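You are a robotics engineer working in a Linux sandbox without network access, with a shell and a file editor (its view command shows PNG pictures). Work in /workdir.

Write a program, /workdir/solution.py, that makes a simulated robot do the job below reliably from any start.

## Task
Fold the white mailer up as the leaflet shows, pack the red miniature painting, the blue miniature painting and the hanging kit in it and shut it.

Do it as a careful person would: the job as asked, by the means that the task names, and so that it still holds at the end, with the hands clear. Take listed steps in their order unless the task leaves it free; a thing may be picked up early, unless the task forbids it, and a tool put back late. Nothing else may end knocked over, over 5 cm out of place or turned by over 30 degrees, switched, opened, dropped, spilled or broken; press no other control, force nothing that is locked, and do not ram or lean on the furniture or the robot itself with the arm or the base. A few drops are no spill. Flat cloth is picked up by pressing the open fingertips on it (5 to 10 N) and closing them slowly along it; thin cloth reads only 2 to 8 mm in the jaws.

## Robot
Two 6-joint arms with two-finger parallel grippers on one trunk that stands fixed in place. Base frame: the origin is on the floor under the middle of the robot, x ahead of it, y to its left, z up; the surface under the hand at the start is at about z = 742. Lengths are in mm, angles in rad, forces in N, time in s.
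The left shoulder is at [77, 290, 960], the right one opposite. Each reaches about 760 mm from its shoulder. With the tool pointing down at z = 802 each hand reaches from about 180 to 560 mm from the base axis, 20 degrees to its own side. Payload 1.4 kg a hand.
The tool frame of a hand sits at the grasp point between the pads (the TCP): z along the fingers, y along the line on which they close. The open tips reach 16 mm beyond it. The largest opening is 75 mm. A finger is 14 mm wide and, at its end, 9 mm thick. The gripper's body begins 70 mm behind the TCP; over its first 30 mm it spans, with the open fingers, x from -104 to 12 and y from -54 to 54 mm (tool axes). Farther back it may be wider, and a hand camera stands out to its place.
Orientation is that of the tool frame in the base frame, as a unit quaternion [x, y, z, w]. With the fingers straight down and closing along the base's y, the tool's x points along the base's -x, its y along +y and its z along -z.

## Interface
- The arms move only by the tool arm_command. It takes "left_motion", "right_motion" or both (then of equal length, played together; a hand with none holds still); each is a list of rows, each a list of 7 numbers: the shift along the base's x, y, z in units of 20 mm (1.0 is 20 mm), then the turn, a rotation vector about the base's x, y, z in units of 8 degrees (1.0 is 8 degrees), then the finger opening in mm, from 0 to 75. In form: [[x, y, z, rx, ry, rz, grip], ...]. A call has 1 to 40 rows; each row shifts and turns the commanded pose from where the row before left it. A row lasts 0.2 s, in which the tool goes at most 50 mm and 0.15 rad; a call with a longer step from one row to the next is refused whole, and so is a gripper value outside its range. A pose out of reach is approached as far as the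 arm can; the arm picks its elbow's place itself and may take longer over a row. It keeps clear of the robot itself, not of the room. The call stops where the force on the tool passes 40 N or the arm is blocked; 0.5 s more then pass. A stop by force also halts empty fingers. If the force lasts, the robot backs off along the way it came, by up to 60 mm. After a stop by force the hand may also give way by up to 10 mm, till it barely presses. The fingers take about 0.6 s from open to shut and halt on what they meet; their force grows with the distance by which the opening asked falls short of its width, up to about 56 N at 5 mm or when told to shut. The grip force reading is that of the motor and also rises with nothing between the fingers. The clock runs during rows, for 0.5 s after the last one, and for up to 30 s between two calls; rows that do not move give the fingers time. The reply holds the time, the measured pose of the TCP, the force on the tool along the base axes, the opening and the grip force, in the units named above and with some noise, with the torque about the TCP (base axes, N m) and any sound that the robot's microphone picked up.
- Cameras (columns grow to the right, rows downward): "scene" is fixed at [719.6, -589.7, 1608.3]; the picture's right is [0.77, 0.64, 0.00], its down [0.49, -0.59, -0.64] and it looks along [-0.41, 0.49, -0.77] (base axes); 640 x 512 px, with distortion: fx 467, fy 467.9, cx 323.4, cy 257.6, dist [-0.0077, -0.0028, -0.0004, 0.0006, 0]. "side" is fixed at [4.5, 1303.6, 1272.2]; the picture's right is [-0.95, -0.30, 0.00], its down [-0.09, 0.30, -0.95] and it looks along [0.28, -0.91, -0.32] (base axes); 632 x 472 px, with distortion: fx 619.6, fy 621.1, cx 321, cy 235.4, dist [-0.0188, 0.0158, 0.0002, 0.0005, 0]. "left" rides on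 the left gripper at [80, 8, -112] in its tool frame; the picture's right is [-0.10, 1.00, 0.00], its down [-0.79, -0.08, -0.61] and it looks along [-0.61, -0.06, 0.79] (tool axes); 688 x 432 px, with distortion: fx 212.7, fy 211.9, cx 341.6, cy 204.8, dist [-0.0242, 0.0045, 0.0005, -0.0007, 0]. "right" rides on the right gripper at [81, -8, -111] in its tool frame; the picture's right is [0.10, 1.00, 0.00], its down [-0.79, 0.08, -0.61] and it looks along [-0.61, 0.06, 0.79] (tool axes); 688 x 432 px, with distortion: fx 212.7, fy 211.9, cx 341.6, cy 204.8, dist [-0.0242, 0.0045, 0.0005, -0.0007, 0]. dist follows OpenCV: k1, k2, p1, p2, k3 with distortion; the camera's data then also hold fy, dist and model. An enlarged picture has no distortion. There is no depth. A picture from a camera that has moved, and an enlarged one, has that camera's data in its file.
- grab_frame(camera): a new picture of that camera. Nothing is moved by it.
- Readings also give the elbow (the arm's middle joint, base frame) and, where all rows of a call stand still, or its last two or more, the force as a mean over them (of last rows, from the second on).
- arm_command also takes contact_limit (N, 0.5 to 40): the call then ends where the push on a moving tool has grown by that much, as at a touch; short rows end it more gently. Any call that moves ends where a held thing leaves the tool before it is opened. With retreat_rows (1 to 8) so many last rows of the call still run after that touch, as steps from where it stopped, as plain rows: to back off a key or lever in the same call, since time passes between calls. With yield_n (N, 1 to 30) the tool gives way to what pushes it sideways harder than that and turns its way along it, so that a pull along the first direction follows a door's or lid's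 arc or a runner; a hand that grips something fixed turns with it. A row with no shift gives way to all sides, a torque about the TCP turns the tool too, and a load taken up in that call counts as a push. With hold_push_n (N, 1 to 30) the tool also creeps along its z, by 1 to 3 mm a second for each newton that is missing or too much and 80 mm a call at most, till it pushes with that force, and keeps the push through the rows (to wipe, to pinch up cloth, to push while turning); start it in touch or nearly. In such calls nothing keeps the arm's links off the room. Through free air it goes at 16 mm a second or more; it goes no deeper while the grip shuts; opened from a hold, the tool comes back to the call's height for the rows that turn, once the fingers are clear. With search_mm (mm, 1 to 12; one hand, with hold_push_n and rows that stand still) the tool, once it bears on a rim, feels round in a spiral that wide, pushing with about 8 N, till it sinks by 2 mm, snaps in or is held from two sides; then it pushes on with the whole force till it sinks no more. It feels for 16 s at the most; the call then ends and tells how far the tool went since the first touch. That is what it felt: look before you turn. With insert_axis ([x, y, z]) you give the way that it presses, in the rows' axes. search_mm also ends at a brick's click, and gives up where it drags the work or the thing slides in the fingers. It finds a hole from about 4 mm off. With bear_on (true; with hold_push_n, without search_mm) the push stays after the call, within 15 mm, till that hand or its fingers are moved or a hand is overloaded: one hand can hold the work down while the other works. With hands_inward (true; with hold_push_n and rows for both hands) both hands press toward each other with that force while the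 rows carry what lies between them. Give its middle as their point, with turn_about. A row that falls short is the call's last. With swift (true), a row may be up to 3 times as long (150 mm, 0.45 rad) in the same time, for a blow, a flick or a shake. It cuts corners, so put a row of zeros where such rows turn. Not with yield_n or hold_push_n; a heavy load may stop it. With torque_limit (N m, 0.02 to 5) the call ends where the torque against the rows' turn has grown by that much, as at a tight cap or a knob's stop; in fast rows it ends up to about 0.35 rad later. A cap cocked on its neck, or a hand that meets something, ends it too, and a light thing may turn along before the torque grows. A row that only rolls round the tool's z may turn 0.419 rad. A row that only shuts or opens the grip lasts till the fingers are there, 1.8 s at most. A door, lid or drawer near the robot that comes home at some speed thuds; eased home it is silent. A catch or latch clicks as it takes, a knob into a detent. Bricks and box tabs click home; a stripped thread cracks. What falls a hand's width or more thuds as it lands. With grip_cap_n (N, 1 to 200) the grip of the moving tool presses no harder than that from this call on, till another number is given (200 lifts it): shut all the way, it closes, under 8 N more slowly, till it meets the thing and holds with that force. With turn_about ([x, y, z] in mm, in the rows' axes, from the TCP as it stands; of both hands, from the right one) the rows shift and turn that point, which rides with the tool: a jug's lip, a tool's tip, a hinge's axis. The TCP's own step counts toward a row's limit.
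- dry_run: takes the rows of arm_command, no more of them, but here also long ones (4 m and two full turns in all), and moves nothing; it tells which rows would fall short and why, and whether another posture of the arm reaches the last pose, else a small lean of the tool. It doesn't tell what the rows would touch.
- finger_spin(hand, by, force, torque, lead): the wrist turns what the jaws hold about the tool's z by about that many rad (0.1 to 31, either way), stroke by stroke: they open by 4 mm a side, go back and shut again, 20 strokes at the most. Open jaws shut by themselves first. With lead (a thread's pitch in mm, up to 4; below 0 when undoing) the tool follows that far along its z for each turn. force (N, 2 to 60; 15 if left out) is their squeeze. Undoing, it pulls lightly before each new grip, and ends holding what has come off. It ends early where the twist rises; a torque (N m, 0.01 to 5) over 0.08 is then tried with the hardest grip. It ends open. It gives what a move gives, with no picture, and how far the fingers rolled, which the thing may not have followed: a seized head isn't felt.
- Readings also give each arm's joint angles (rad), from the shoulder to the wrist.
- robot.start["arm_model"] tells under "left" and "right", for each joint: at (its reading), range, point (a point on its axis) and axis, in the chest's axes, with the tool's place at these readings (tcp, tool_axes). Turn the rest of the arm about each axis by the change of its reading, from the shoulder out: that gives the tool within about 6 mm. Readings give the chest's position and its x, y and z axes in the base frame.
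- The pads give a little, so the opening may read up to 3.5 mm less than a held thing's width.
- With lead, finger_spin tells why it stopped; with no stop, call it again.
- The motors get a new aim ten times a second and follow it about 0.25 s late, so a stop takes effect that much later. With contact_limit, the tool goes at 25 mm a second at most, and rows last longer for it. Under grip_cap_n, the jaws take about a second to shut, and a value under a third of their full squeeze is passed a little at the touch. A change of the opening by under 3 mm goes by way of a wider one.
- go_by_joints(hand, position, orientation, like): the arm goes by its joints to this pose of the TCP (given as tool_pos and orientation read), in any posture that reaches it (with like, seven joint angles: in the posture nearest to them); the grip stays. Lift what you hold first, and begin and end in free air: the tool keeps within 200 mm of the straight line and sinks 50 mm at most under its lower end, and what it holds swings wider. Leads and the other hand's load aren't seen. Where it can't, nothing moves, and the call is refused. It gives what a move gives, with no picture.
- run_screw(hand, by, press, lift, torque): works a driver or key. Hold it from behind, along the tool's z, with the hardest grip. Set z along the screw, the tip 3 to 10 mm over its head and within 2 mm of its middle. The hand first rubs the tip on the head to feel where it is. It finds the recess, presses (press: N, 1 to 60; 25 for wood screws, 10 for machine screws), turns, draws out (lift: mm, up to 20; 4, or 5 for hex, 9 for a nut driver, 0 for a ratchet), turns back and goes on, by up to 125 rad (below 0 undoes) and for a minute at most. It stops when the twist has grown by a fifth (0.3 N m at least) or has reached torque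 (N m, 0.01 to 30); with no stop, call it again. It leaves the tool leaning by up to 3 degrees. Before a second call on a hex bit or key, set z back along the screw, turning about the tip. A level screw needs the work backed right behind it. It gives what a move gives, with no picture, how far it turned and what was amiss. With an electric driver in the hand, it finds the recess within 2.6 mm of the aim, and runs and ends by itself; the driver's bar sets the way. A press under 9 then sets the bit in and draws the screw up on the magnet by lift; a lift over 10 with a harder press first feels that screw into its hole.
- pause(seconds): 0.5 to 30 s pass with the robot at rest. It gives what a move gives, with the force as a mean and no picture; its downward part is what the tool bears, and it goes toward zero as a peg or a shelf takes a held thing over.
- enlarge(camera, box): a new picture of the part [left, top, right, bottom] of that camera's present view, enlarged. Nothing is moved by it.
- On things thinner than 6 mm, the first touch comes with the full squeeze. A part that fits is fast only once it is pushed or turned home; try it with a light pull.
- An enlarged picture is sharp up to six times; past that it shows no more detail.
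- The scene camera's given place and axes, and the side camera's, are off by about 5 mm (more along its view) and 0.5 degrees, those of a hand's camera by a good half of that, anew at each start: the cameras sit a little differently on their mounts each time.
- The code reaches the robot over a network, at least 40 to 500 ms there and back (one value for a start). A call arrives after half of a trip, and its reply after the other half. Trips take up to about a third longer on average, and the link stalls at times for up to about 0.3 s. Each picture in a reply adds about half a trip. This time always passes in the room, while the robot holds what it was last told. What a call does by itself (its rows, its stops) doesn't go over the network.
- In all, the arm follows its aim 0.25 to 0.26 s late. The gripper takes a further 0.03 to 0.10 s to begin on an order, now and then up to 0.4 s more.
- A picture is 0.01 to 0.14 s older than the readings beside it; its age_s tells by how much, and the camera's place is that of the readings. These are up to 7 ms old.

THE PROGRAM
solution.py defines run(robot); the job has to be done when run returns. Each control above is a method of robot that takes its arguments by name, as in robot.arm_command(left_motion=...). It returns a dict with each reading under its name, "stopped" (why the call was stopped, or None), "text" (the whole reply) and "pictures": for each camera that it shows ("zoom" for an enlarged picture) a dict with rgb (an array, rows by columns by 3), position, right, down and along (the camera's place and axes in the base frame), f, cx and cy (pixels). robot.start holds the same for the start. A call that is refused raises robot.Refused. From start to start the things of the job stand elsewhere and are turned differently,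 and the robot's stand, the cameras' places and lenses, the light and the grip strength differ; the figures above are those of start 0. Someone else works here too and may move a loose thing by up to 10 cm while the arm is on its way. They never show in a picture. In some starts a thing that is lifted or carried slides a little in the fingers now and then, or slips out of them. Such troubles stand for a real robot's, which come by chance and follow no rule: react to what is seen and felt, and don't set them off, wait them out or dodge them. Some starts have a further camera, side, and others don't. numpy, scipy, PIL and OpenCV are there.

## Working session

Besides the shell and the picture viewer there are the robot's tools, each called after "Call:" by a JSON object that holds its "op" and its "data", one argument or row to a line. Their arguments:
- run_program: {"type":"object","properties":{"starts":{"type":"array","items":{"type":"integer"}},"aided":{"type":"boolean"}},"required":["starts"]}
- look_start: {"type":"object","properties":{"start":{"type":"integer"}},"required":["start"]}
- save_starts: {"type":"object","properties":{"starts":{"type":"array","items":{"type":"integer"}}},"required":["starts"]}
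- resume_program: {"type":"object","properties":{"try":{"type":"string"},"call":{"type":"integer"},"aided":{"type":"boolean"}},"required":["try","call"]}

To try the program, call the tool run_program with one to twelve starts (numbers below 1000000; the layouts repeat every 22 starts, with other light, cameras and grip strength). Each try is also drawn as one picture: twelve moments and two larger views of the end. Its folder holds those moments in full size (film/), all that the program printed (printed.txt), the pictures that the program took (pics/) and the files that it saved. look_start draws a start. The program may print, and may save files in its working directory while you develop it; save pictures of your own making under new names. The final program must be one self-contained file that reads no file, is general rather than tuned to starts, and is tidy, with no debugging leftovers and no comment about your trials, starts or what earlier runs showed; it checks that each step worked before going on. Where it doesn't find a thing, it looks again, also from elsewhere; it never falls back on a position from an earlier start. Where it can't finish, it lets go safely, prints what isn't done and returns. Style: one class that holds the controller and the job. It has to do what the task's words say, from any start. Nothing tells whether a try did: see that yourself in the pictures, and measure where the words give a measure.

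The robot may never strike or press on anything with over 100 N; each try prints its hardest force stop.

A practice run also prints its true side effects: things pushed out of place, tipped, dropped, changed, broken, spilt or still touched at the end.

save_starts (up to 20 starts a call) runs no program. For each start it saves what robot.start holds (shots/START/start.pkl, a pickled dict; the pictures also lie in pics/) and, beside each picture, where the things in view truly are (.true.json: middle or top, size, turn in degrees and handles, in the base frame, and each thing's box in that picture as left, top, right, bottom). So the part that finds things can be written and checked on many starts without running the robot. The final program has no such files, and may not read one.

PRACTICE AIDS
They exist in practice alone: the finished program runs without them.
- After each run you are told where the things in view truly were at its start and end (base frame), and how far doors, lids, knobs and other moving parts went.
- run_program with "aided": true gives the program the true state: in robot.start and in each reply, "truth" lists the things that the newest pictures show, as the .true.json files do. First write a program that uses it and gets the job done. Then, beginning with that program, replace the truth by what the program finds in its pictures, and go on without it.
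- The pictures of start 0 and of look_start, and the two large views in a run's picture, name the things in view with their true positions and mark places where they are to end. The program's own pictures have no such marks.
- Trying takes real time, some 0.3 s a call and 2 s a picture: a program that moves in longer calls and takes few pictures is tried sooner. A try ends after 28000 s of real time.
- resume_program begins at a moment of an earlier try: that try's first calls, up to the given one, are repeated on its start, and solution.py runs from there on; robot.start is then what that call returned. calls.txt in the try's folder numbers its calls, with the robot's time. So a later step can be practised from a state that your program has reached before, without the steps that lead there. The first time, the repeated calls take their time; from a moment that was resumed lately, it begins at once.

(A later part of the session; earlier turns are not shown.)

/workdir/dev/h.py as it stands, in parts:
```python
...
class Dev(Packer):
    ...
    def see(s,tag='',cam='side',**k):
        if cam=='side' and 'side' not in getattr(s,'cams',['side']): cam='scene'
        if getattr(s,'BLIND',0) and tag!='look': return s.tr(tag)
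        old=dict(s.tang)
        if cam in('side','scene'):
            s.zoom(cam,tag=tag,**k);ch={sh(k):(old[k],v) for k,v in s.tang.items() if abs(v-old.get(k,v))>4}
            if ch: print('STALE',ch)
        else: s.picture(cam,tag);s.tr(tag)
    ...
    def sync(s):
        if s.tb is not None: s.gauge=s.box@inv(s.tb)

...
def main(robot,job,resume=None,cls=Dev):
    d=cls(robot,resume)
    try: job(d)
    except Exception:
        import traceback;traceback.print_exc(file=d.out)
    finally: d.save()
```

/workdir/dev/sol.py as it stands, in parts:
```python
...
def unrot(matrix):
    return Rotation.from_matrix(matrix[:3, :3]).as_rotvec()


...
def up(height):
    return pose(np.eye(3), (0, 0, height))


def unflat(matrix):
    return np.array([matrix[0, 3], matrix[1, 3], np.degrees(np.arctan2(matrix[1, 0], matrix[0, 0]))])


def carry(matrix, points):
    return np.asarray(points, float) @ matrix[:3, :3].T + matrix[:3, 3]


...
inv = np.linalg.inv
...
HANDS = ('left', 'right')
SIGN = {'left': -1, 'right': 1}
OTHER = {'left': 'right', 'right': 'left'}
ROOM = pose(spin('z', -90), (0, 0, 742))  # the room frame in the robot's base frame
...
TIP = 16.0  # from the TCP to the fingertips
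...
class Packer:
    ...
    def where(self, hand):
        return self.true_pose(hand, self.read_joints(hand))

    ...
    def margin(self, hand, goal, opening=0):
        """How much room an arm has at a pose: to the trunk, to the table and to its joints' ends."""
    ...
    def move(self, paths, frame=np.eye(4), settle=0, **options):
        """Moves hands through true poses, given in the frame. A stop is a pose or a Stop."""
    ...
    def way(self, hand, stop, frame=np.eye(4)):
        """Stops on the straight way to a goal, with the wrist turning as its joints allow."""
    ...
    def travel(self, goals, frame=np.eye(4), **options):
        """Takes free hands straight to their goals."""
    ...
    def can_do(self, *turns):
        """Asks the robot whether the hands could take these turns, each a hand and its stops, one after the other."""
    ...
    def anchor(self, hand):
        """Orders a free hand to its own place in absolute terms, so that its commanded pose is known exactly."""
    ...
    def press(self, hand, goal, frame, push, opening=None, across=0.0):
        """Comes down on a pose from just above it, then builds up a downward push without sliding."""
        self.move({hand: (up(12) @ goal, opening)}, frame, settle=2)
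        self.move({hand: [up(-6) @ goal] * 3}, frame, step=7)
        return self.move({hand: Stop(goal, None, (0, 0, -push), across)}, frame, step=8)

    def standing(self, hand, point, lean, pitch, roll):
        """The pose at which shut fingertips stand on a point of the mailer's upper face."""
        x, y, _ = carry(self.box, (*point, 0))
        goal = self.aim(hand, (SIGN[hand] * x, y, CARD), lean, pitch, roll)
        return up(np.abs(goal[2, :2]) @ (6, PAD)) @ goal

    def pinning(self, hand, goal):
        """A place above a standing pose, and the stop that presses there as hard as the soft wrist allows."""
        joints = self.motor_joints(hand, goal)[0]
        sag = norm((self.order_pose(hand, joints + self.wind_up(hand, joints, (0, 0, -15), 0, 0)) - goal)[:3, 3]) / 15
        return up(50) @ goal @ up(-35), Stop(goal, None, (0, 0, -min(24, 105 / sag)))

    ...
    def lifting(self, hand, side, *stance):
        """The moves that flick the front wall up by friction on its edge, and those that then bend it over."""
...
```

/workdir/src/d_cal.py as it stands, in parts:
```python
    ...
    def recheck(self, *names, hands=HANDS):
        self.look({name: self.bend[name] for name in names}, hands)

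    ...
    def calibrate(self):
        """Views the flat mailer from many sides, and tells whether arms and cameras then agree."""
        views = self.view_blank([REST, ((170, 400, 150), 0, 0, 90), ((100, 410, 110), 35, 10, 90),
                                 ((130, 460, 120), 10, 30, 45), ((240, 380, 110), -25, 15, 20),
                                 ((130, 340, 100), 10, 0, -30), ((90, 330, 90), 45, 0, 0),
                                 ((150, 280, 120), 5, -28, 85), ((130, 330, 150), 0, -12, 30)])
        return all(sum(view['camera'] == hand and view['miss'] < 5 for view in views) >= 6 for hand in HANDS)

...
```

```bash
cd /workdir/dev; cat h.py; cat wrapper.py; cat view.py; cat off.py; cat final.py; cat mk.py
```

```text
import sys,os,glob,pickle,subprocess
sys.path.insert(0,'/workdir/dev')
from sol import *
np.set_printoptions(precision=1,suppress=True,linewidth=170)
NAMES={'front wall':'front','back wall':'back','lid flap':'flap','tuck flap':'flap','lid':'lid'}
def pname(n):
    n=n.replace('white mailer','').strip()
    return NAMES.get(n,n.replace('outer wall','outer').replace('inner wall','inner').replace('wall top','top').replace('lid wing','wing'))
def sh(n): return {'front':'F','back':'B','lid':'L','flap':'T'}.get(n,''.join(w[0] for w in n.split()))
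def room(t): return inv(ROOM)@pose(spin('z',t['yaw']),[*t['centre'][:2],742])
class Dev(Packer):
    clicks=0
    KEEP=('robot','out','pics','marks')
    def __init__(s,robot,resume=None):
        s.out=open('log.txt','w',buffering=1);sys.stdout=s.out;s.pics=[];s.marks={}
        if resume:
            run,name=resume;f=glob.glob(f'/workdir/runs/{run:03d}_*/marks.pkl' if isinstance(run,int) else f'/workdir/runs/{run}*/marks.pkl')[0]
            s.marks=pickle.load(open(f,'rb'));s.__dict__.update(pickle.loads(s.marks[name]));s.robot=robot
            if not isinstance(s.adrift,set): s.adrift=set(HANDS)
            old=dict(s.reading);s.reading.update({k:v for k,v in robot.start.items() if k!='pictures'})
            print('resumed',name,s.n,[norm(np.subtract(old[h+'_tool_pos'],s.reading[h+'_tool_pos'])).round(1) for h in HANDS])
            s.marks={k:v for k,v in s.marks.items() if pickle.loads(v)['n']<=s.n}
        else:
            super().__init__(robot);s.cams=list(robot.start['pictures']);s.n=0;s.tb=None;s.tang={}
    def rebase(s,n):
        s.n=n;s.adrift=set(HANDS);s.grip={h:75 for h in HANDS};s.command={h:s.read_pose(h) for h in HANDS};s.look()
    def mark(s,name):
        s.marks[name]=pickle.dumps({k:v for k,v in s.__dict__.items() if k not in s.KEEP});print(f'== {name} call {s.n} t={s.reading["time"]}')
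        pickle.dump(s.marks,open('marks.pkl','wb'))
    def call(s,control,**a):
        r=super().call(control,**a);s.n+=1;s.last=r if control!='grab_frame' else None
        extra=[l for l in r.get('text','').split('\n') if any(w in l for w in('sound','short by','hear','click','thud'))]
        if control!='dry_run' and (r.get('stopped') or extra): print('   !!',s.n,r.get('stopped'),extra)
        if r.get('truth'):
            t=r['truth'];s.seen={pname(x['name']):x['now'] for x in t if 'now' in x};s.tang.update(s.seen)
            for x in t:
                if x['name']=='white mailer': s.tb=room(x);s.tilt=x['tilt']
            s.things={x['name']:x for x in t}
        return r
    def picture(s,camera,tag=''):
        v=super().picture(camera)
        s.pics.append(dict({k:x for k,x in v.items() if k!='colour'},tag=tag or getattr(s,'tag',''),tb=s.tb,tang=dict(s.tang),seen=getattr(s,'seen',{}),things=getattr(s,'things',{}),box=s.box,bend=dict(s.bend),hands={h:(s.where(h),s.reading[h+'_width']) for h in HANDS}))
        return v
    def note(s,*w):
        if w[0]=='seen':
            f=w[1];s.pics[-1]['exp']=w[2]
            if s.tb is None: return print(f'   seen ev{f.evidence:.0f} s{f.share:.2f}',unflat(f.box).round(),*[f'{sh(k)}:{f.bend[k]:.0f}' for k in {'back':0,**w[2]}])
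            e=unflat(inv(getattr(s,'gauge',np.eye(4))@s.tb)@f.box);bad=[f'{sh(k)}{s.tang[k]:.0f}:{f.bend[k]-s.tang[k]:+.0f}' for k in PANELS if k in s.tang and abs(f.bend[k]-s.tang[k])>(2.5 if k=='back' else 8)]
            if bad or max(abs(e))>3 or f.share<.42: print(f'   SEEN L{s.nl} ev{f.evidence:.0f} s{f.share:.2f}',e.round(),*bad)
            return
        if len(w)==1 and isinstance(w[0],str):
            if getattr(s,'REP',1): s.rep(w[0])
            return s.see(w[0],**getattr(s,'K',dict(X=(0,0,60),size=560)))
        if len(w)==2 and isinstance(w[1],str) and w[1] in HANDS: return s.rep(w[0],[w[1]])
        print('  ',*[round(x,2) if isinstance(x,float) else x for x in w])
    def zoom(s,cam='scene',X=(40,0,50),size=400,tag=''):
        if not hasattr(s,'fixed'): s.fixed={}
        if cam not in s.fixed: s.fixed[cam]={k:x for k,x in Packer.picture(s,cam).items() if k not in('colour',)}
        p=s.fixed[cam];X=carry(s.box,X);u=s.project(p,X);w=size*p['f']/norm(X-p['pose'][:3,3])/2
        H,W=p['rgb'].shape[:2];h=w*H/W;u=np.clip(u,[w,h],[W-w,H-h])
        r=s.call('enlarge',camera=cam,box=[int(b) for b in(u[0]-w,u[1]-h,u[0]+w,u[1]+h)])
        s.pics.append(dict(rgb=list(r['pictures'].values())[0]['rgb'],tag=tag,camera=cam+'z'));s.tr(tag)
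    def close_up(s,cam,tag):
        if not hasattr(s,'fixed'): s.fixed={}
        if cam not in s.fixed: s.fixed[cam]={k:x for k,x in Packer.picture(s,cam).items() if k not in('colour',)}
        p=s.fixed[cam];X=carry(s.box,(0,50,40));u=s.project(p,X);w=680*p['f']/norm(X-p['pose'][:3,3])/2
        H,W=p['rgb'].shape[:2];h=w*H/W;u=np.clip(u,[w,h],[W-w,H-h])
        r=s.call('enlarge',camera=cam,box=[int(b) for b in(u[0]-w,u[1]-h,u[0]+w,u[1]+h)])
        v=dict(list(r['pictures'].values())[0],camera=cam)
        v['pose']=inv(ROOM)@pose(Rotation.from_matrix(np.array([v['right'],v['down'],v['along']]).T).as_matrix(),v['position'])
        s.pics.append(dict(v,tag=tag,tb=s.tb,tang=dict(s.tang),seen=getattr(s,'seen',{}),things=getattr(s,'things',{}),box=s.box,bend=dict(s.bend)))
    def tr(s,tag=''):
        if s.tb is None: return
        print(f'    #{len(s.pics)-1} {tag}',*[f'{sh(k)}={v:.0f}'+('' if k in s.seen else '?') for k,v in s.tang.items() if abs(v)>=1],'| dM',unflat(inv(s.box)@getattr(s,'gauge',np.eye(4))@s.tb),f'tilt{s.tilt}' if s.tilt else '')
    def see(s,tag='',cam='side',**k):
        if cam=='side' and 'side' not in getattr(s,'cams',['side']): cam='scene'
        if getattr(s,'BLIND',0) and tag!='look': return s.tr(tag)
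        old=dict(s.tang)
        if cam in('side','scene'):
            s.zoom(cam,tag=tag,**k);ch={sh(k):(old[k],v) for k,v in s.tang.items() if abs(v-old.get(k,v))>4}
            if ch: print('STALE',ch)
        else: s.picture(cam,tag);s.tr(tag)
    def rep(s,tag='',hands=HANDS):
        o=[]
        for h in hands:
            P=inv(s.box)@s.where(h);R=(ROOM@s.box)[:3,:3].T
            o.append(f"{h[0]}:{carry(P,(0,0,16))} l{np.degrees(np.arctan2(-SIGN[h]*P[0,2],-P[2,2])):.0f} p{np.degrees(np.arcsin(P[1,2])):.0f} F{R@np.array(s.reading[h+'_ft_force'])} w{s.reading[h+'_width']}")
        print(f"[{s.reading['time']:.0f}] {tag}",*o)
    def sync(s):
        if s.tb is not None: s.gauge=s.box@inv(s.tb)

    def look(s,expected,hands=HANDS):
        s.nl=getattr(s,'nl',0)+1;s.tag=f'L{s.nl} look';s.exp=dict(expected)
        try: super().look(expected,hands)
        finally: s.tag=''
        if s.tb is not None: s.tr('look')

    def save(s):
        pickle.dump(dict(pics=s.pics,gauge=getattr(s,'gauge',None),errors=s.errors),open('data.pkl','wb'));s.out.flush()
def main(robot,job,resume=None,cls=Dev):
    d=cls(robot,resume)
    try: job(d)
    except Exception:
        import traceback;traceback.print_exc(file=d.out)
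    finally: d.save()
import sys; sys.path.insert(0,'/workdir/dev')
from h import *
def run(robot): main(robot,job)
def job(d):
    d.BLIND=1
    d.work()
import sys; sys.path.insert(0,'/workdir/dev')
from lib import *
def load(run):
    import glob
    return pickle.load(open(glob.glob(f'/workdir/runs/{run}/data.pkl' if '_' in str(run) else f'/workdir/runs/{int(run):03d}_*/data.pkl')[0],'rb'))
def sheet(ims,cols=3,w=None,name='/tmp/v.png',labels=None):
    w=w or min(640,1920//cols);h=int(w*max(i.shape[0]/i.shape[1] for i in ims))
    rows=-(-len(ims)//cols);S=np.zeros((rows*h,cols*w,3),np.uint8)
    for k,im in enumerate(ims):
        im=cv2.resize(np.ascontiguousarray(im),(w,min(h,int(w*im.shape[0]/im.shape[1]))),interpolation=cv2.INTER_AREA)
        cv2.putText(im,str(labels[k] if labels else k),(4,16),0,0.55,(255,255,0),2)
        S[k//cols*h:k//cols*h+im.shape[0],k%cols*w:k%cols*w+w]=im
    cv2.imwrite(name,S[...,::-1])
if __name__=='__main__':
    D=load(sys.argv[1]);P=D['pics']
    idx=list(range(len(P)))
    if len(sys.argv)>2 and sys.argv[2]!='all':
        a=sys.argv[2]
        idx=eval('idx['+a+']') if ':' in a else ([int(x) for x in a.split(',')] if a[0] in '-0123456789' else [i for i in idx if a in P[i]['tag'] or a==P[i].get('cam',P[i].get('camera'))])
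    idx=[i for i in idx if i<len(P)]
    cols=int(sys.argv[3]) if len(sys.argv)>3 else 3
    sheet([P[i]['rgb'] for i in idx],cols,int(sys.argv[4]) if len(sys.argv)>4 else None,labels=[f"{i} {P[i]['tag']}" for i in idx])
import sys; sys.path.insert(0,'/workdir/dev')
from sol import *
import pickle
np.set_printoptions(precision=1,suppress=True,linewidth=170)
LAY=dict(enumerate([(20,410,-65),(-16,373,-11),(37,421,39),(122,451,98),(7,469,1),(175,412,73),(86,425,3),(31,417,-56),(-11,463,-49),(39,394,-8),(-164,415,-41),(-12,418,-14),(36,367,144),(42,454,-50),(-118,402,82),(68,415,22),(49,402,-45),(-80,456,61),(-9,413,5),(56,489,-34),(53,463,-29),(56,391,14)]))
def offline(n):
    class R: start=pickle.load(open(f'/workdir/shots/{n}/start.pkl','rb'))
    p=Packer(R());p.box=flat(*LAY[n%22]);return p
"""Builds the self-contained solution from src/."""
import glob, re, sys
src = ''.join(open(f).read() for f in sorted(glob.glob('/workdir/src/*.py')))
if '-n' in sys.argv:
    src = src.replace("""    def note(self, *words):
        pass

    mark = sync = note
""", """    def note(self, *words):
        if words[:1] == ('seen',):
            fit = words[1]
            words = (f'seen ev{fit.evidence:.0f} s{fit.share:.2f}', unflat(fit.box).round(),
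                     *[f'{name}:{fit.bend[name]:.0f}' for name in {'back': 0, **words[2]}])
        with np.printoptions(precision=1, suppress=True, linewidth=200):
            print(f"[{self.reading['time']:.0f}] c{self.clicks}", *words)

    mark = sync = note
""")
    open('/workdir/solution.py', 'w').write(src)
    sys.exit()
src = src.replace("self.mark(steps.pop(0)[0].__name__)", "steps.pop(0)")
src = src.replace("""    def note(self, *words):
        pass

    mark = sync = note
""", "")
src = re.sub(r"^ *self\.(note|mark|sync)\(.*\)\n", "", src, flags=re.M)
src = src.replace("for number, stop in enumerate(stops + [self.on_lid(69, 4, 20, 60), self.on_lid(79, 4, 8), self.on_lid(85, 5, 4)]):",
                  "for stop in stops + [self.on_lid(69, 4, 20, 60), self.on_lid(79, 4, 8), self.on_lid(85, 5, 4)]:")
src = src.replace("for worth, stances, hand, flick", "for _, stances, hand, flick")
src = re.sub(r"\n{3,}(    [#d@])", r"\n\n\1", src)
src = re.sub(r"([^\n])\n(    # -----)", r"\1\n\n\2", src)
open(sys.argv[1] if len(sys.argv) > 1 else '/workdir/solution.py', 'w').write(src)
compile(src, 'solution.py', 'exec')
print(len(src.splitlines()), 'lines; long:', sum(len(l) > 120 for l in src.splitlines()))
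import glob
src=''.join(open(f).read() for f in sorted(glob.glob('/workdir/src/*.py')))
open('/workdir/dev/sol.py','w').write(src)
```

```bash
cd /workdir; grep -n "" runs/094_start121/calls.txt | sed -n 112,150p | cut -c1-260; ls runs/094_start121/film; for n in 110 113 129 130 131 119 107 108 109 111 117; do echo == $n; grep -E "plan|front:|shoved" runs/094_start$n/printed.txt | head -6 | cut -c1-150; done
```

```text
112:112 235.7 s arm_command
113:113 238.2 s arm_command
114:114 242.2 s arm_command
115:115 242.4 s grab_frame
116:116 243.0 s grab_frame
117:117 273.4 s dry_run
118:118 275.4 s arm_command
119:119 276.9 s arm_command
120:120 277.9 s arm_command
121:121 279.0 s arm_command
122:122 280.9 s arm_command
123:123 284.2 s arm_command
124:124 287.9 s arm_command
125:125 289.2 s arm_command
126:126 290.2 s arm_command
127:127 291.6 s arm_command
128:128 294.4 s arm_command
129:129 297.8 s arm_command
130:130 300.0 s arm_command
131:131 302.0 s arm_command
132:132 305.9 s arm_command
133:133 308.6 s arm_command
134:134 311.0 s arm_command
135:135 314.8 s arm_command
136:136 315.0 s grab_frame
137:137 315.6 s grab_frame
138:138 346.0 s dry_run
139:139 346.9 s dry_run
140:140 349.4 s arm_command
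141:141 350.8 s arm_command
142:142 351.8 s arm_command
143:143 352.9 s arm_command
144:144 354.8 s arm_command
145:145 358.0 s arm_command
146:146 361.8 s arm_command
147:147 363.1 s arm_command
148:148 364.1 s arm_command
149:149 365.5 s arm_command
150:150 368.1 s arm_command
00_0s.png
01_15s.png
02_44s.png
03_83s.png
04_106s.png
05_134s.png
06_162s.png
07_225s.png
08_306s.png
09_415s.png
10_556s.png
11_684s.png
== 110
[214] c0 plan 48.3716817977921 [('left', -1, -20, 0), (40, 0, 0)] (0, 0, -24)
[281] c0 seen ev509 s0.90 [ 29. 401. -67.] back:0 front:50
[321] c0 seen ev498 s0.84 [152. 419.  31.] back:0 front:60
[483] c0 seen ev388 s0.65 [150. 421.  89.] back:81 front:89 left front ear:-17 left back ear:-18 right front ear:-18 right back ear:-18
[521] c0 seen ev576 s0.57 [  6. 391.  23.] back:82 front:90
[546] c0 seen ev565 s0.57 [ -1. 393.   0.] back:82 front:90
== 113
[125] c0 plan 32.66075143383829 [('right', -1, 20, 0), (40, 0, 0)] (0, 0, np.float64(-12.791026954774269))
[192] c0 seen ev589 s0.92 [145. 440.  93.] back:0 front:53
[331] c0 seen ev419 s0.61 [147. 422.  90.] back:85 front:89 left front ear:-16 left back ear:-29 right front ear:-17 right back ear:-27
[360] c0 seen ev548 s0.58 [  2. 385.  24.] back:85 front:90
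[381] c0 seen ev580 s0.65 [ -1. 387.   0.] back:84 front:89
== 129
[149] c0 plan 37.27134943296097 [('left', -1, -8, 0), (40, 0, 0)] (0, 0, np.float64(-21.872841590929298))
[215] c0 seen ev424 s0.80 [ 56. 495. -41.] back:0 front:41
[250] c0 seen ev515 s0.87 [143. 442.  31.] back:0 front:40
[396] c0 seen ev366 s0.60 [145. 428.  90.] back:85 front:93 left front ear:-35 left back ear:-26 right front ear:-37 right back ear:-27
[427] c0 seen ev520 s0.53 [ -2. 386.  22.] back:85 front:91
[448] c0 seen ev553 s0.61 [ -1. 389.   0.] back:85 front:89
== 130
[155] c0 plan 34.800798813944894 [('left', -1, -8, 0), (55, 0, 0)] (0, 0, np.float64(-19.848373065412837))
[225] c0 seen ev490 s0.75 [ 40. 466. -29.] back:0 front:56
[258] c0 seen ev522 s0.82 [155. 420.  42.] back:0 front:55
[414] c0 seen ev424 s0.64 [149. 422.  91.] back:80 front:90 left front ear:-21 left back ear:-14 right front ear:-18 right back ear:-18
[449] c0 seen ev584 s0.62 [  5. 390.  23.] back:82 front:89
[473] c0 seen ev611 s0.60 [ -2. 392.   0.] back:81 front:88
== 131
[159] c0 plan 39.61359875820277 [('right', 1, -20, 0), (40, -20, 45)] (0, 0, -24)
[220] c0 seen ev491 s0.83 [ 42. 407.  15.] back:0 front:55
[247] c0 seen ev487 s0.92 [147. 422.  89.] back:0 front:58
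[392] c0 seen ev421 s0.69 [148. 427.  90.] back:84 front:94 left front ear:-37 left back ear:-25 right front ear:-39 right back ear:-26
[425] c0 seen ev536 s0.60 [ -2. 388.  22.] back:85 front:90
[448] c0 seen ev586 s0.61 [ -4. 391.  -0.] back:85 front:89
== 119
[151] c0 plan 33.87557402468494 [('left', -1, -20, 180), (55, -20, 45)] (0, 0, -24)
[213] c0 seen ev594 s0.83 [ 44. 397. -14.] back:0 front:56
[245] c0 seen ev540 s0.87 [152. 420.  43.] back:0 front:55
[391] c0 seen ev438 s0.67 [149. 421.  90.] back:81 front:89 left front ear:-18 left back ear:-22 right front ear:-18 right back ear:-18
[424] c0 seen ev567 s0.61 [  3. 388.  24.] back:83 front:90
[444] c0 seen ev627 s0.65 [  1. 390.  -0.] back:82 front:89
== 107
[170] c0 plan 36.51452705350519 [('left', -1, -8, 0), (40, 0, 0)] (0, 0, np.float64(-21.471659723362993))
[239] c0 seen ev465 s0.79 [ 51. 488. -37.] back:0 front:51
[275] c0 seen ev534 s0.79 [154. 422.  37.] back:0 front:51
[432] c0 seen ev403 s0.60 [148. 423.  89.] back:83 front:90 left front ear:-23 left back ear:-17 right front ear:-18 right back ear:-18
[468] c0 seen ev517 s0.55 [  3. 388.  23.] back:83 front:91
[490] c0 seen ev567 s0.53 [  0. 390.   0.] back:82 front:90
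== 108
[132] c0 plan 35.11143208844083 [('left', -1, -8, 0), (55, 0, 0)] (0, 0, np.float64(-20.159006339908775))
[199] c0 seen ev376 s0.77 [ 42. 472. -33.] back:0 front:43
[232] c0 seen ev462 s0.84 [145. 433.  36.] back:0 front:42
[379] c0 seen ev359 s0.61 [146. 426.  90.] back:84 front:91 left front ear:-25 left back ear:-17 right front ear:-25 right back ear:-18
[414] c0 seen ev487 s0.65 [  0. 389.  22.] back:84 front:89
[435] c0 seen ev499 s0.62 [ -1. 390.  -0.] back:83 front:89
== 109
[156] c0 plan 39.29230571628746 [('right', 1, -20, 0), (40, -20, 45)] (0, 0, -24)
[220] c0 seen ev495 s0.83 [ 43. 406.  15.] back:0 front:58
[246] c0 seen ev548 s0.92 [150. 421.  89.] back:0 front:59
[391] c0 seen ev439 s0.68 [147. 424.  90.] back:82 front:94 left front ear:-37 left back ear:-18 right front ear:-37 right back ear:-18
[424] c0 seen ev550 s0.63 [  3. 388.  23.] back:84 front:91
[448] c0 seen ev598 s0.62 [  0. 389.  -0.] back:83 front:91
== 111
[196] c0 shoved
[198] c0 seen ev586 s0.89 [ 23. 397. -10.] back:0 front:-1
[198] c0 plan 35.79867677030918 [('left', -1, -20, 180), (40, -20, 45)] (0, 0, -24)
[264] c0 seen ev618 s0.88 [ 22. 416. -22.] back:0 front:17
[264] c0 plan 42.02704996206795 [('left', -1, -20, 0), (40, 0, 0)] (0, 0, np.float64(-23.659319005606203))
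[319] c0 seen ev502 s0.79 [ 21. 416. -23.] back:0 front:54
== 117
[136] c0 plan 49.7654003442925 [('left', -1, -20, 0), (40, 0, 0)] (0, 0, np.float64(-23.903119216159705))
[198] c0 seen ev447 s0.77 [ 26. 424. -56.] back:0 front:49
[232] c0 seen ev537 s0.87 [152. 422.  31.] back:0 front:55
[380] c0 seen ev292 s0.44 [148. 423.  89.] back:82 front:89 left front ear:-21 left back ear:-18 right front ear:-18 right back ear:-18
[414] c0 seen ev497 s0.55 [  3. 387.  24.] back:82 front:92
[436] c0 seen ev538 s0.58 [ -1. 389.  -0.] back:82 front:88
```

View /workdir/runs/094_start121/film.png

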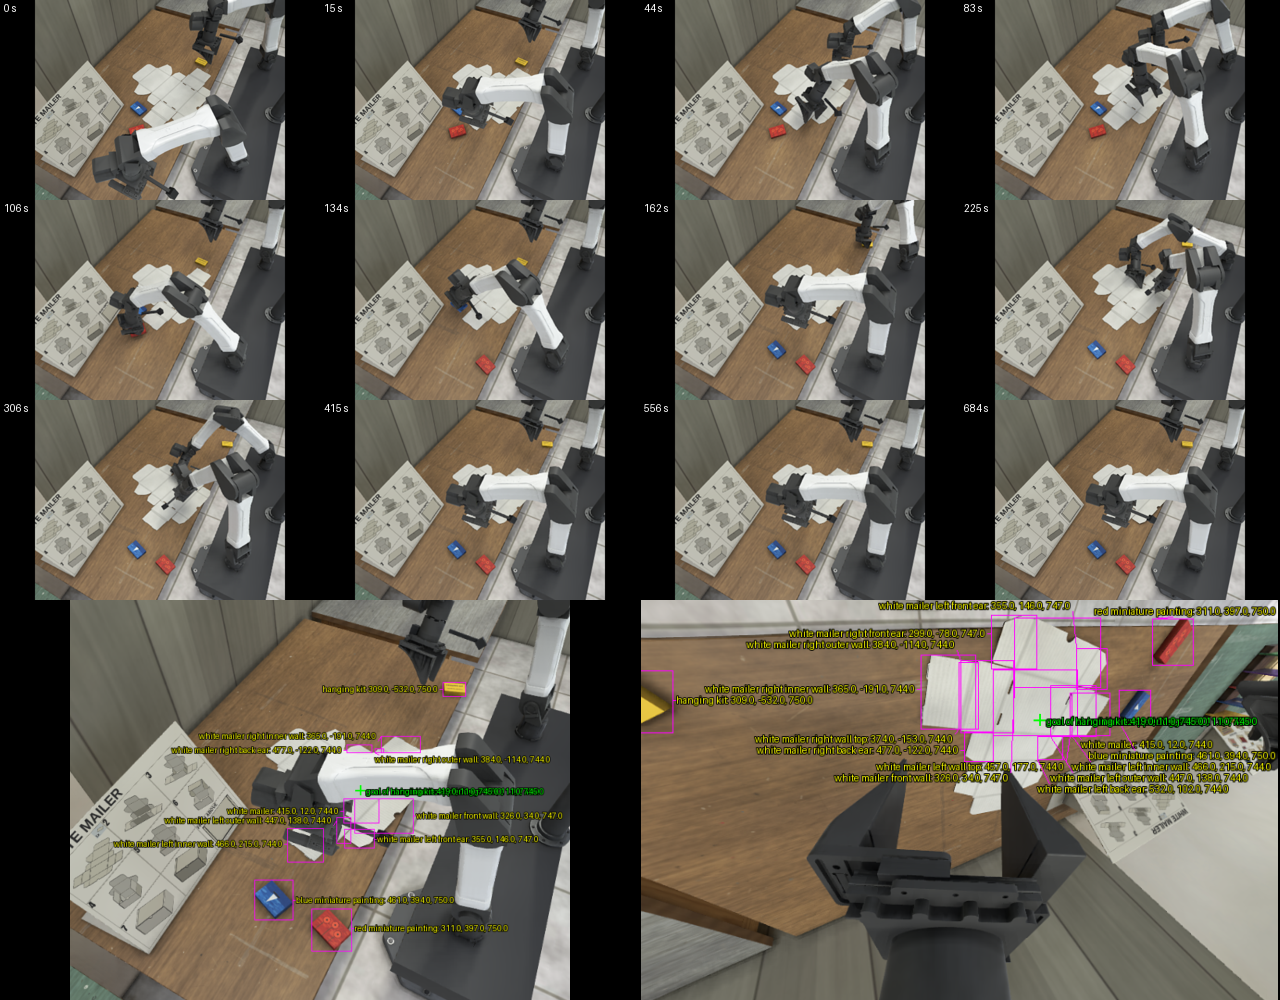

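```bash
cd /workdir/dev; cp ../solution.py /tmp/solution_094.py; cp -r ../src /tmp/src_094; python3 mk.py; cat > ../solution.py <<'EOF'
import sys; sys.path.insert(0,'/workdir/dev')
from h import *
class X(Dev):
    def tipat(s,hand,tag,stop):
        P=inv(s.box)@s.where(hand); G=inv(s.box)@stop.pose
        a=(0,-SIGN[hand]*stop.across,TIP)
        R=(ROOM@s.box)[:3,:3].T
        print(f'  {tag}: tip',carry(P,a),'goal',carry(G,a),'dR',np.degrees(unrot(P@inv(G))),'F',R@np.array(s.reading[hand+'_ft_force']),'front',s.tang.get('front'))
    def lift_front(self, hand, flick, stroke, above, pin):
        holder = OTHER[hand]
        self.travel({holder: (above, 0)})
        self.press(holder, pin.pose, np.eye(4), -pin.push[2])
        self.travel({hand: flick[0]})
        self.move({hand: flick[1]}, settle=1); self.tipat(hand,'1',flick[1])
        for first, last, step in ((2, 3, 5), (3, 5, 12), (5, 6, 6), (6, 7, 6), (7, 8, 6), (8, 10, 15)):
            self.move({hand: flick[first:last]}, step=step)
            self.see(str(last),X=(26,-130,20),size=220)
            self.tipat(hand,str(last-1),flick[last-1])
        self.move({hand: stroke[0]})
        self.move({holder: [pin.pose, up(12) @ pin.pose, above]})
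def run(robot): main(robot,job,cls=X)
def job(d):
    for hand in HANDS: d.anchor(hand)
    d.calibrate(); d.sync(); print('gauge',unflat(d.gauge)); print(d.errors)
    for lift in (('left',-1,-8,180),('left',-1,-20,0),('right',1,-20,180)):
        d.recheck('front')
        if d.bend['front']>15: break
        flick,stroke=d.lifting(*lift); hand=lift[0]
        print(lift,[round(d.margin(hand,s.pose)) for s in flick])
        above,pin=d.pinning(OTHER[hand],d.standing(OTHER[hand],(-42*lift[1],22),55,-20,45))
        if d.can_do((OTHER[hand], d.way(OTHER[hand], above) + [pin.pose, pin]),(hand, d.way(hand, flick[0]) + flick[1:])):
            d.lift_front(hand,flick,stroke,above,pin)
        else: print('cannot')
    d.recheck('front')
EOF
```

```text
(no output)
```

Call:
{"op": "run_program", "data": {
  "starts": [121,111],
  "aided": true
}}

```text
start 121: the program ran to its end; ended at 170 s after 94 calls; force stops 0; side effects: none; picture: runs/095_start121/film.png
truly, at the start (base frame, mm): white mailer middle [418.0, 12.0, 743.0], turned -104.0 degrees; red miniature painting middle [507.0, 312.0, 750.0], turned -134.0 degrees; white mailer inside top [422.0, 11.0, 745.0], turned -104.0 degrees; blue miniature painting middle [572.0, 193.0, 750.0], turned -17.0 degrees; hanging kit middle [402.0, -290.0, 750.0], turned 173.0 degrees; white mailer right front ear middle [301.0, -78.0, 743.0], turned to -0.0 degrees (shut 90.0, open 0.0); white mailer right outer wall middle [387.0, -114.0, 743.0], turned to -0.0 degrees (shut 90.0, open 0.0); white mailer right wall top middle [377.0, -153.0, 743.0], turned to 0.0 degrees (shut 90.0, open 0.0); white mailer right inner wall middle [368.0, -191.0, 743.0], turned to 0.0 degrees (shut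 90.0, open 0.0); white mailer front wall middle [328.0, 34.0, 743.0], turned to 0.0 degrees (shut 90.0, open 0.0); white mailer right back ear middle [479.0, -122.0, 743.0], turned to 0.0 degrees (shut 90.0, open 0.0); white mailer back wall middle [508.0, -11.0, 743.0], turned to -0.0 degrees (shut 90.0, open 0.0); white mailer left front ear middle [356.0, 146.0, 743.0], turned to -0.0 degrees (shut 90.0, open 0.0); white mailer right lid wing middle [570.0, -138.0, 743.0], turned to 0.0 degrees (shut 90.0, open 0.0); white mailer left outer wall middle [449.0, 138.0, 743.0], turned to -0.0 degrees (shut 90.0, open 0.0); white mailer lid middle [597.0, -32.0, 743.0], turned to -0.0 degrees (shut 90.0, open 0.0)
truly, at the end (base frame, mm): white mailer middle [418.0, 12.0, 743.0], turned -104.0 degrees; red miniature painting middle [507.0, 312.0, 750.0], turned -134.0 degrees; white mailer inside top [422.0, 11.0, 745.0], turned -104.0 degrees; blue miniature painting middle [572.0, 193.0, 750.0], turned -17.0 degrees; hanging kit middle [402.0, -290.0, 750.0], turned 173.0 degrees; white mailer right inner wall middle [368.0, -191.0, 744.0], turned to -0.0 degrees (shut 90.0, open 0.0); white mailer left front ear middle [357.0, 146.0, 744.0], turned to 0.0 degrees (shut 90.0, open 0.0); white mailer right wall top middle [377.0, -153.0, 744.0], turned to -0.0 degrees (shut 90.0, open 0.0); white mailer left inner wall middle [468.0, 215.0, 744.0], turned to -0.0 degrees (shut 90.0, open 0.0); white mailer left wall top middle [459.0, 177.0, 744.0], turned to -0.0 degrees (shut 90.0, open 0.0); white mailer left outer wall middle [449.0, 138.0, 744.0], turned to 0.0 degrees (shut 90.0, open 0.0); white mailer right outer wall middle [387.0, -114.0, 744.0], turned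 to 0.0 degrees (shut 90.0, open 0.0); white mailer right back ear middle [479.0, -122.0, 744.0], turned to 0.0 degrees (shut 90.0, open 0.0); white mailer right front ear middle [301.0, -78.0, 744.0], turned to 0.0 degrees (shut 90.0, open 0.0); white mailer front wall middle [328.0, 34.0, 744.0], turned to 0.0 degrees (shut 90.0, open 0.0); white mailer left back ear middle [534.0, 102.0, 744.0], turned to 0.0 degrees (shut 90.0, open 0.0)
truly, parts that move: white mailer right front ear turns from 90 (shut) to 0 (open) degrees: -0 at the start, -0 to -0 on the way, 0 at the end; white mailer right outer wall turns from 90 (shut) to 0 (open) degrees: -0 at the start, -0 to -0 on the way, 0 at the end; white mailer right wall top turns from 90 (shut) to 0 (open) degrees: 0 at the start, 0 to 0 on the way, -0 at the end; white mailer right inner wall turns from 90 (shut) to 0 (open) degrees: 0 at the start, 0 to 0 on the way, -0 at the end; white mailer front wall turns from 90 (shut) to 0 (open) degrees: 0 at the start, 0 to 0 on the way, 0 at the end; white mailer right back ear turns from 90 (shut) to 0 (open) degrees: 0 at the start, 0 to 0 on the way, 0 at the end; white mailer back wall turns from 90 (shut) to 0 (open) degrees: -0 at the start, -0 to -0 on the way, 0 at the end; white mailer left front ear turns from 90 (shut) to 0 (open) degrees: -0 at the start, -0 to -0 on the way, 0 at the end

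start 111: the program ran to its end; ended at 89 s after 47 calls; force stops 0; side effects: none; picture: runs/095_start111/film.png
truly, at the start (base frame, mm): white mailer middle [373.0, 16.0, 743.0], turned -101.0 degrees; red miniature painting middle [353.0, 446.0, 750.0], turned 94.0 degrees; white mailer inside top [377.0, 15.0, 745.0], turned -101.0 degrees; blue miniature painting middle [550.0, 308.0, 750.0], turned -60.0 degrees; hanging kit middle [497.0, -234.0, 750.0], turned -132.0 degrees; white mailer left front ear middle [304.0, 146.0, 743.0], turned to -0.0 degrees (shut 90.0, open 0.0); white mailer left inner wall middle [411.0, 221.0, 743.0], turned to 0.0 degrees (shut 90.0, open 0.0); white mailer left wall top middle [404.0, 183.0, 743.0], turned to 0.0 degrees (shut 90.0, open 0.0); white mailer left outer wall middle [397.0, 144.0, 743.0], turned to -0.0 degrees (shut 90.0, open 0.0); white mailer right inner wall middle [334.0, -190.0, 743.0], turned to 0.0 degrees (shut 90.0, open 0.0); white mailer front wall middle [282.0, 33.0, 743.0], turned to 0.0 degrees (shut 90.0, open 0.0); white mailer right wall top middle [342.0, -151.0, 743.0], turned to 0.0 degrees (shut 90.0, open 0.0); white mailer left back ear middle [484.0, 112.0, 743.0], turned to 0.0 degrees (shut 90.0, open 0.0); white mailer right outer wall middle [349.0, -112.0, 743.0], turned to -0.0 degrees (shut 90.0, open 0.0); white mailer back wall middle [464.0, -1.0, 743.0], turned to -0.0 degrees (shut 90.0, open 0.0); white mailer right front ear middle [262.0, -81.0, 743.0], turned to -0.0 degrees (shut 90.0, open 0.0)
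truly, at the end (base frame, mm): white mailer middle [373.0, 16.0, 743.0], turned -101.0 degrees; red miniature painting middle [353.0, 446.0, 750.0], turned 94.0 degrees; white mailer inside top [377.0, 15.0, 745.0], turned -101.0 degrees; blue miniature painting middle [550.0, 308.0, 750.0], turned -60.0 degrees; hanging kit middle [497.0, -234.0, 750.0], turned -132.0 degrees; white mailer left inner wall middle [411.0, 221.0, 743.0], turned to 0.0 degrees (shut 90.0, open 0.0); white mailer right inner wall middle [334.0, -190.0, 743.0], turned to 0.0 degrees (shut 90.0, open 0.0); white mailer left wall top middle [404.0, 183.0, 743.0], turned to 0.0 degrees (shut 90.0, open 0.0); white mailer right wall top middle [342.0, -151.0, 743.0], turned to 0.0 degrees (shut 90.0, open 0.0); white mailer left outer wall middle [397.0, 144.0, 743.0], turned to -0.0 degrees (shut 90.0, open 0.0); white mailer left front ear middle [304.0, 146.0, 743.0], turned to -0.0 degrees (shut 90.0, open 0.0); white mailer right outer wall middle [349.0, -112.0, 743.0], turned to -0.0 degrees (shut 90.0, open 0.0); white mailer right back ear middle [442.0, -114.0, 743.0], turned to 0.0 degrees (shut 90.0, open 0.0); white mailer left back ear middle [484.0, 112.0, 743.0], turned to 0.0 degrees (shut 90.0, open 0.0); white mailer right front ear middle [262.0, -81.0, 743.0], turned to -0.0 degrees (shut 90.0, open 0.0); white mailer right lid wing middle [534.0, -125.0, 743.0], turned to 0.0 degrees (shut 90.0, open 0.0)
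truly, parts that move: white mailer left front ear turns from 90 (shut) to 0 (open) degrees: -0 at the start, -0 to -0 on the way, -0 at the end; white mailer left inner wall turns from 90 (shut) to 0 (open) degrees: 0 at the start, 0 to 0 on the way, 0 at the end; white mailer left wall top turns from 90 (shut) to 0 (open) degrees: 0 at the start, 0 to 0 on the way, 0 at the end; white mailer left outer wall turns from 90 (shut) to 0 (open) degrees: -0 at the start, -0 to -0 on the way, -0 at the end; white mailer right inner wall turns from 90 (shut) to 0 (open) degrees: 0 at the start, 0 to 0 on the way, 0 at the end; white mailer front wall turns from 90 (shut) to 0 (open) degrees: 0 at the start, 0 to 0 on the way, 0 at the end; white mailer right wall top turns from 90 (shut) to 0 (open) degrees: 0 at the start, 0 to 0 on the way, 0 at the end; white mailer left back ear turns from 90 (shut) to 0 (open) degrees: 0 at the start, 0 to 0 on the way, 0 at the end
```

```bash
cd /workdir; cat runs/095_start121/log.txt; cat runs/095_start111/log.txt | head -20
```

```text
   calibrated 18 [1.3 1.4 3.  2.6 1.3 2.3 2.7 2.3 1.7 1.  2.3 2.8 2.3 2.5 2.6 2.1 2.3 2. ] [-13.2 427.7 -13.5]
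gauge [2.2 9.9 0.5]
{'left': array([-1.6,  0.4, -0.2, -1.6, -3.5, -0.4,  0. ,  0.1, -0.1,  0.7,  0.6, -0. ,  0.6,  0.2, -0.3, -2.6,  0.7,  2.6,  0.1,  0. ,  0.1, -0.5, -0.7, -1.2]), 'right': array([-0.4,  0.5,  0. , -3. , -1.7,  0.3,  0. ,  0. , -0.1,  0.7,  0.4, -0. ,  0.6,  0.2,  0.3,  2.6, -0.7,  3.7, -0.3,  0.2,  0.1,  1. ,  1.2, -5.1])}
    #22 look | dM [ 0.4 -0.4 -0. ] 
('left', -1, -8, 180) [56, 49, 49, 56, 56, 56, 58, 73, 49, 25]
  1: tip [  23.9 -138.7    6.9] goal [  26.  -137.5    8. ] dR [-0.4  0.3 -0. ] F [-1.9 -1.6  0.7] front 0.0
    #23 3 | dM [ 0.4 -0.4 -0. ] 
  2: tip [  25.7 -139.9   -1.6] goal [  26.  -137.5   -4. ] dR [ 0.   0.  -0.1] F [-1.2 -0.2  1.6] front 0.0
    #24 5 | dM [ 0.4 -0.4 -0. ] 
  4: tip [  25.5 -134.3   -1.9] goal [  26.  -129.5   -1. ] dR [0.1 0.4 0.2] F [-1.5 -7.6  2.7] front 0.0
    #25 6 | dM [ 0.4 -0.4 -0. ] 
  5: tip [ 38.4 -87.9  25.1] goal [  26.  -129.5   10. ] dR [ 8.4 -2.   0.1] F [-1.7 -2.8  0.6] front 0.0
    #26 7 | dM [ 0.4 -0.4 -0. ] 
  6: tip [ 36.2 -82.5  43.5] goal [  26.  -122.7   30.9] dR [ 8.9 -2.1  0.1] F [ 0.6  1.3 -0.4] front 0.0
    #27 8 | dM [ 0.4 -0.4 -0. ] 
  7: tip [ 35.8 -69.7  65.4] goal [  26.  -101.4   57.5] dR [ 7.  -1.9  0.1] F [ 0.8  2.8 -2.5] front 0.0
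    #28 10 | dM [ 0.4 -0.4 -0. ] 
  9: tip [  26.4 -141.8   24.8] goal [  26.  -141.5   25. ] dR [-0.2  0.1 -0.1] F [ 1.7  2.4 -0.6] front 0.0
    #30 look | dM [ 0.4 -0.5  0.1] 
('left', -1, -20, 0) [5, 5, 5, 6, 6, 6, 6, 9, 5, -99]
  1: tip [  25.2 -140.5    6. ] goal [  26.  -137.5    8. ] dR [-0.3  0.1 -0.2] F [-1.2 -3.1  2.8] front 0.0
    #31 3 | dM [ 0.4 -0.5  0.1] 
  2: tip [  27.2 -137.8   -1. ] goal [  26.  -137.5   -4. ] dR [ 0.1 -0.1 -0.2] F [ 1.3  2.6 -0.5] front 0.0
    #32 5 | dM [ 0.4 -0.5  0.1] 
  4: tip [  24.8 -134.2   -1.6] goal [  26.  -129.5   -1. ] dR [ 0.1  0.5 -0.9] F [ 1.5 -5.3  2.1] front 0.0
    #33 6 | dM [ 0.4 -0.5  0.1] 
  5: tip [ 37.8 -85.6  32.7] goal [  26.  -129.5   10. ] dR [ 9.3 -2.6  1.4] F [ 0.4  0.7 -1.6] front 0.0
    #34 7 | dM [ 0.4 -0.5  0.1] 
  6: tip [ 29.1 -77.3  47. ] goal [  26.  -122.7   30.9] dR [ 9.2 -0.9  2.4] F [ 0.3 -0.2 -1.2] front 0.0
    #35 8 | dM [ 0.4 -0.5  0.1] 
  7: tip [ 23.8 -67.3  65.4] goal [  26.  -101.4   57.5] dR [6.8 0.6 2.7] F [-1.1 -3.  -0.9] front 0.0
    #36 10 | dM [ 0.4 -0.5  0.1] 
  9: tip [  26.3 -143.9   26.6] goal [  26.  -141.5   25. ] dR [ 0.5  0.2 -1.4] F [ 0.5  1.6 -1.2] front 0.0
    #38 look | dM [ 0.5 -0.7  0.1] 
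('right', 1, -20, 180) [72, 71, 70, 73, 73, 78, 80, 94, 71, 48]
cannot
    #40 look | dM [ 1.1 -0.2  0. ] 
   calibrated 18 [1.6 1.3 2.8 2.1 1.  1.3 2.4 2.8 1.7 1.8 2.6 2.4 2.4 2.7 2.2 2.2 2.4 1.8] [-16.2 374.8 -10.6]
gauge [2.7 2.  0.4]
{'left': array([ 0.3,  0.5,  0.4, -1.3,  1.2, -0.9,  0. ,  0. , -0.1,  0.8,  0.5, -0. ,  0.8,  0. ,  0. ,  0.2, -0.4,  5.6, -0.2,  0.1,  0.1, -0. , -0.5, -1.6]), 'right': array([-0.2,  0.4,  0.1, -1.4, -0.8, -1.5,  0. ,  0. ,  0. ,  0.6,  0.4, -0. ,  0.6,  0.1, -0. , -0.2,  0.4,  3.7, -0.2, -0.1, -0.3,  5. , -1.3, -6.4])}
    #22 look | dM [ 0.7 -0.7  0. ] 
('left', -1, -8, 180) [18, -1, -1, 7, 7, 7, 9, 27, 1, -22]
cannot
    #24 look | dM [0.1 0.2 0. ] 
('left', -1, -20, 0) [-99, -99, -99, -99, -99, -99, -99, -99, -99, -99]
cannot
    #26 look | dM [0.2 0.  0. ] 
('right', 1, -20, 180) [18, 16, 16, 24, 24, 24, 25, 40, 17, -7]
cannot
    #28 look | dM [ 0.4 -0.   0.1] 
```

```bash
cd /workdir/dev; python3 view.py 095_start121 23,24,25,31,32,33 3; grep -l "flicked" ../runs/*/log.txt | head -50
```

```text
../runs/046_start16/log.txt
../runs/052_start16/log.txt
../runs/053_start16/log.txt
../runs/054_start16/log.txt
../runs/056_start16/log.txt
../runs/057_start16/log.txt
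../runs/063_start16/log.txt
../runs/064_start16/log.txt
../runs/081_start0/log.txt
../runs/081_start10/log.txt
../runs/081_start14/log.txt
../runs/081_start19/log.txt
../runs/081_start2/log.txt
../runs/081_start3/log.txt
../runs/081_start6/log.txt
../runs/084_start22/log.txt
../runs/084_start24/log.txt
../runs/084_start26/log.txt
../runs/084_start28/log.txt
../runs/084_start32/log.txt
../runs/084_start34/log.txt
../runs/084_start40/log.txt
../runs/087_start0/log.txt
../runs/087_start13/log.txt
../runs/087_start3/log.txt
../runs/087_start5/log.txt
../runs/087_start7/log.txt
../runs/087_start8/log.txt
../runs/087_start9/log.txt
../runs/088_start1/log.txt
../runs/088_start11/log.txt
../runs/088_start3/log.txt
../runs/088_start5/log.txt
../runs/089_start46/log.txt
../runs/089_start50/log.txt
../runs/089_start52/log.txt
../runs/089_start54/log.txt
../runs/089_start56/log.txt
../runs/089_start57/log.txt
../runs/089_start58/log.txt
../runs/089_start59/log.txt
../runs/089_start60/log.txt
../runs/089_start61/log.txt
../runs/089_start62/log.txt
```

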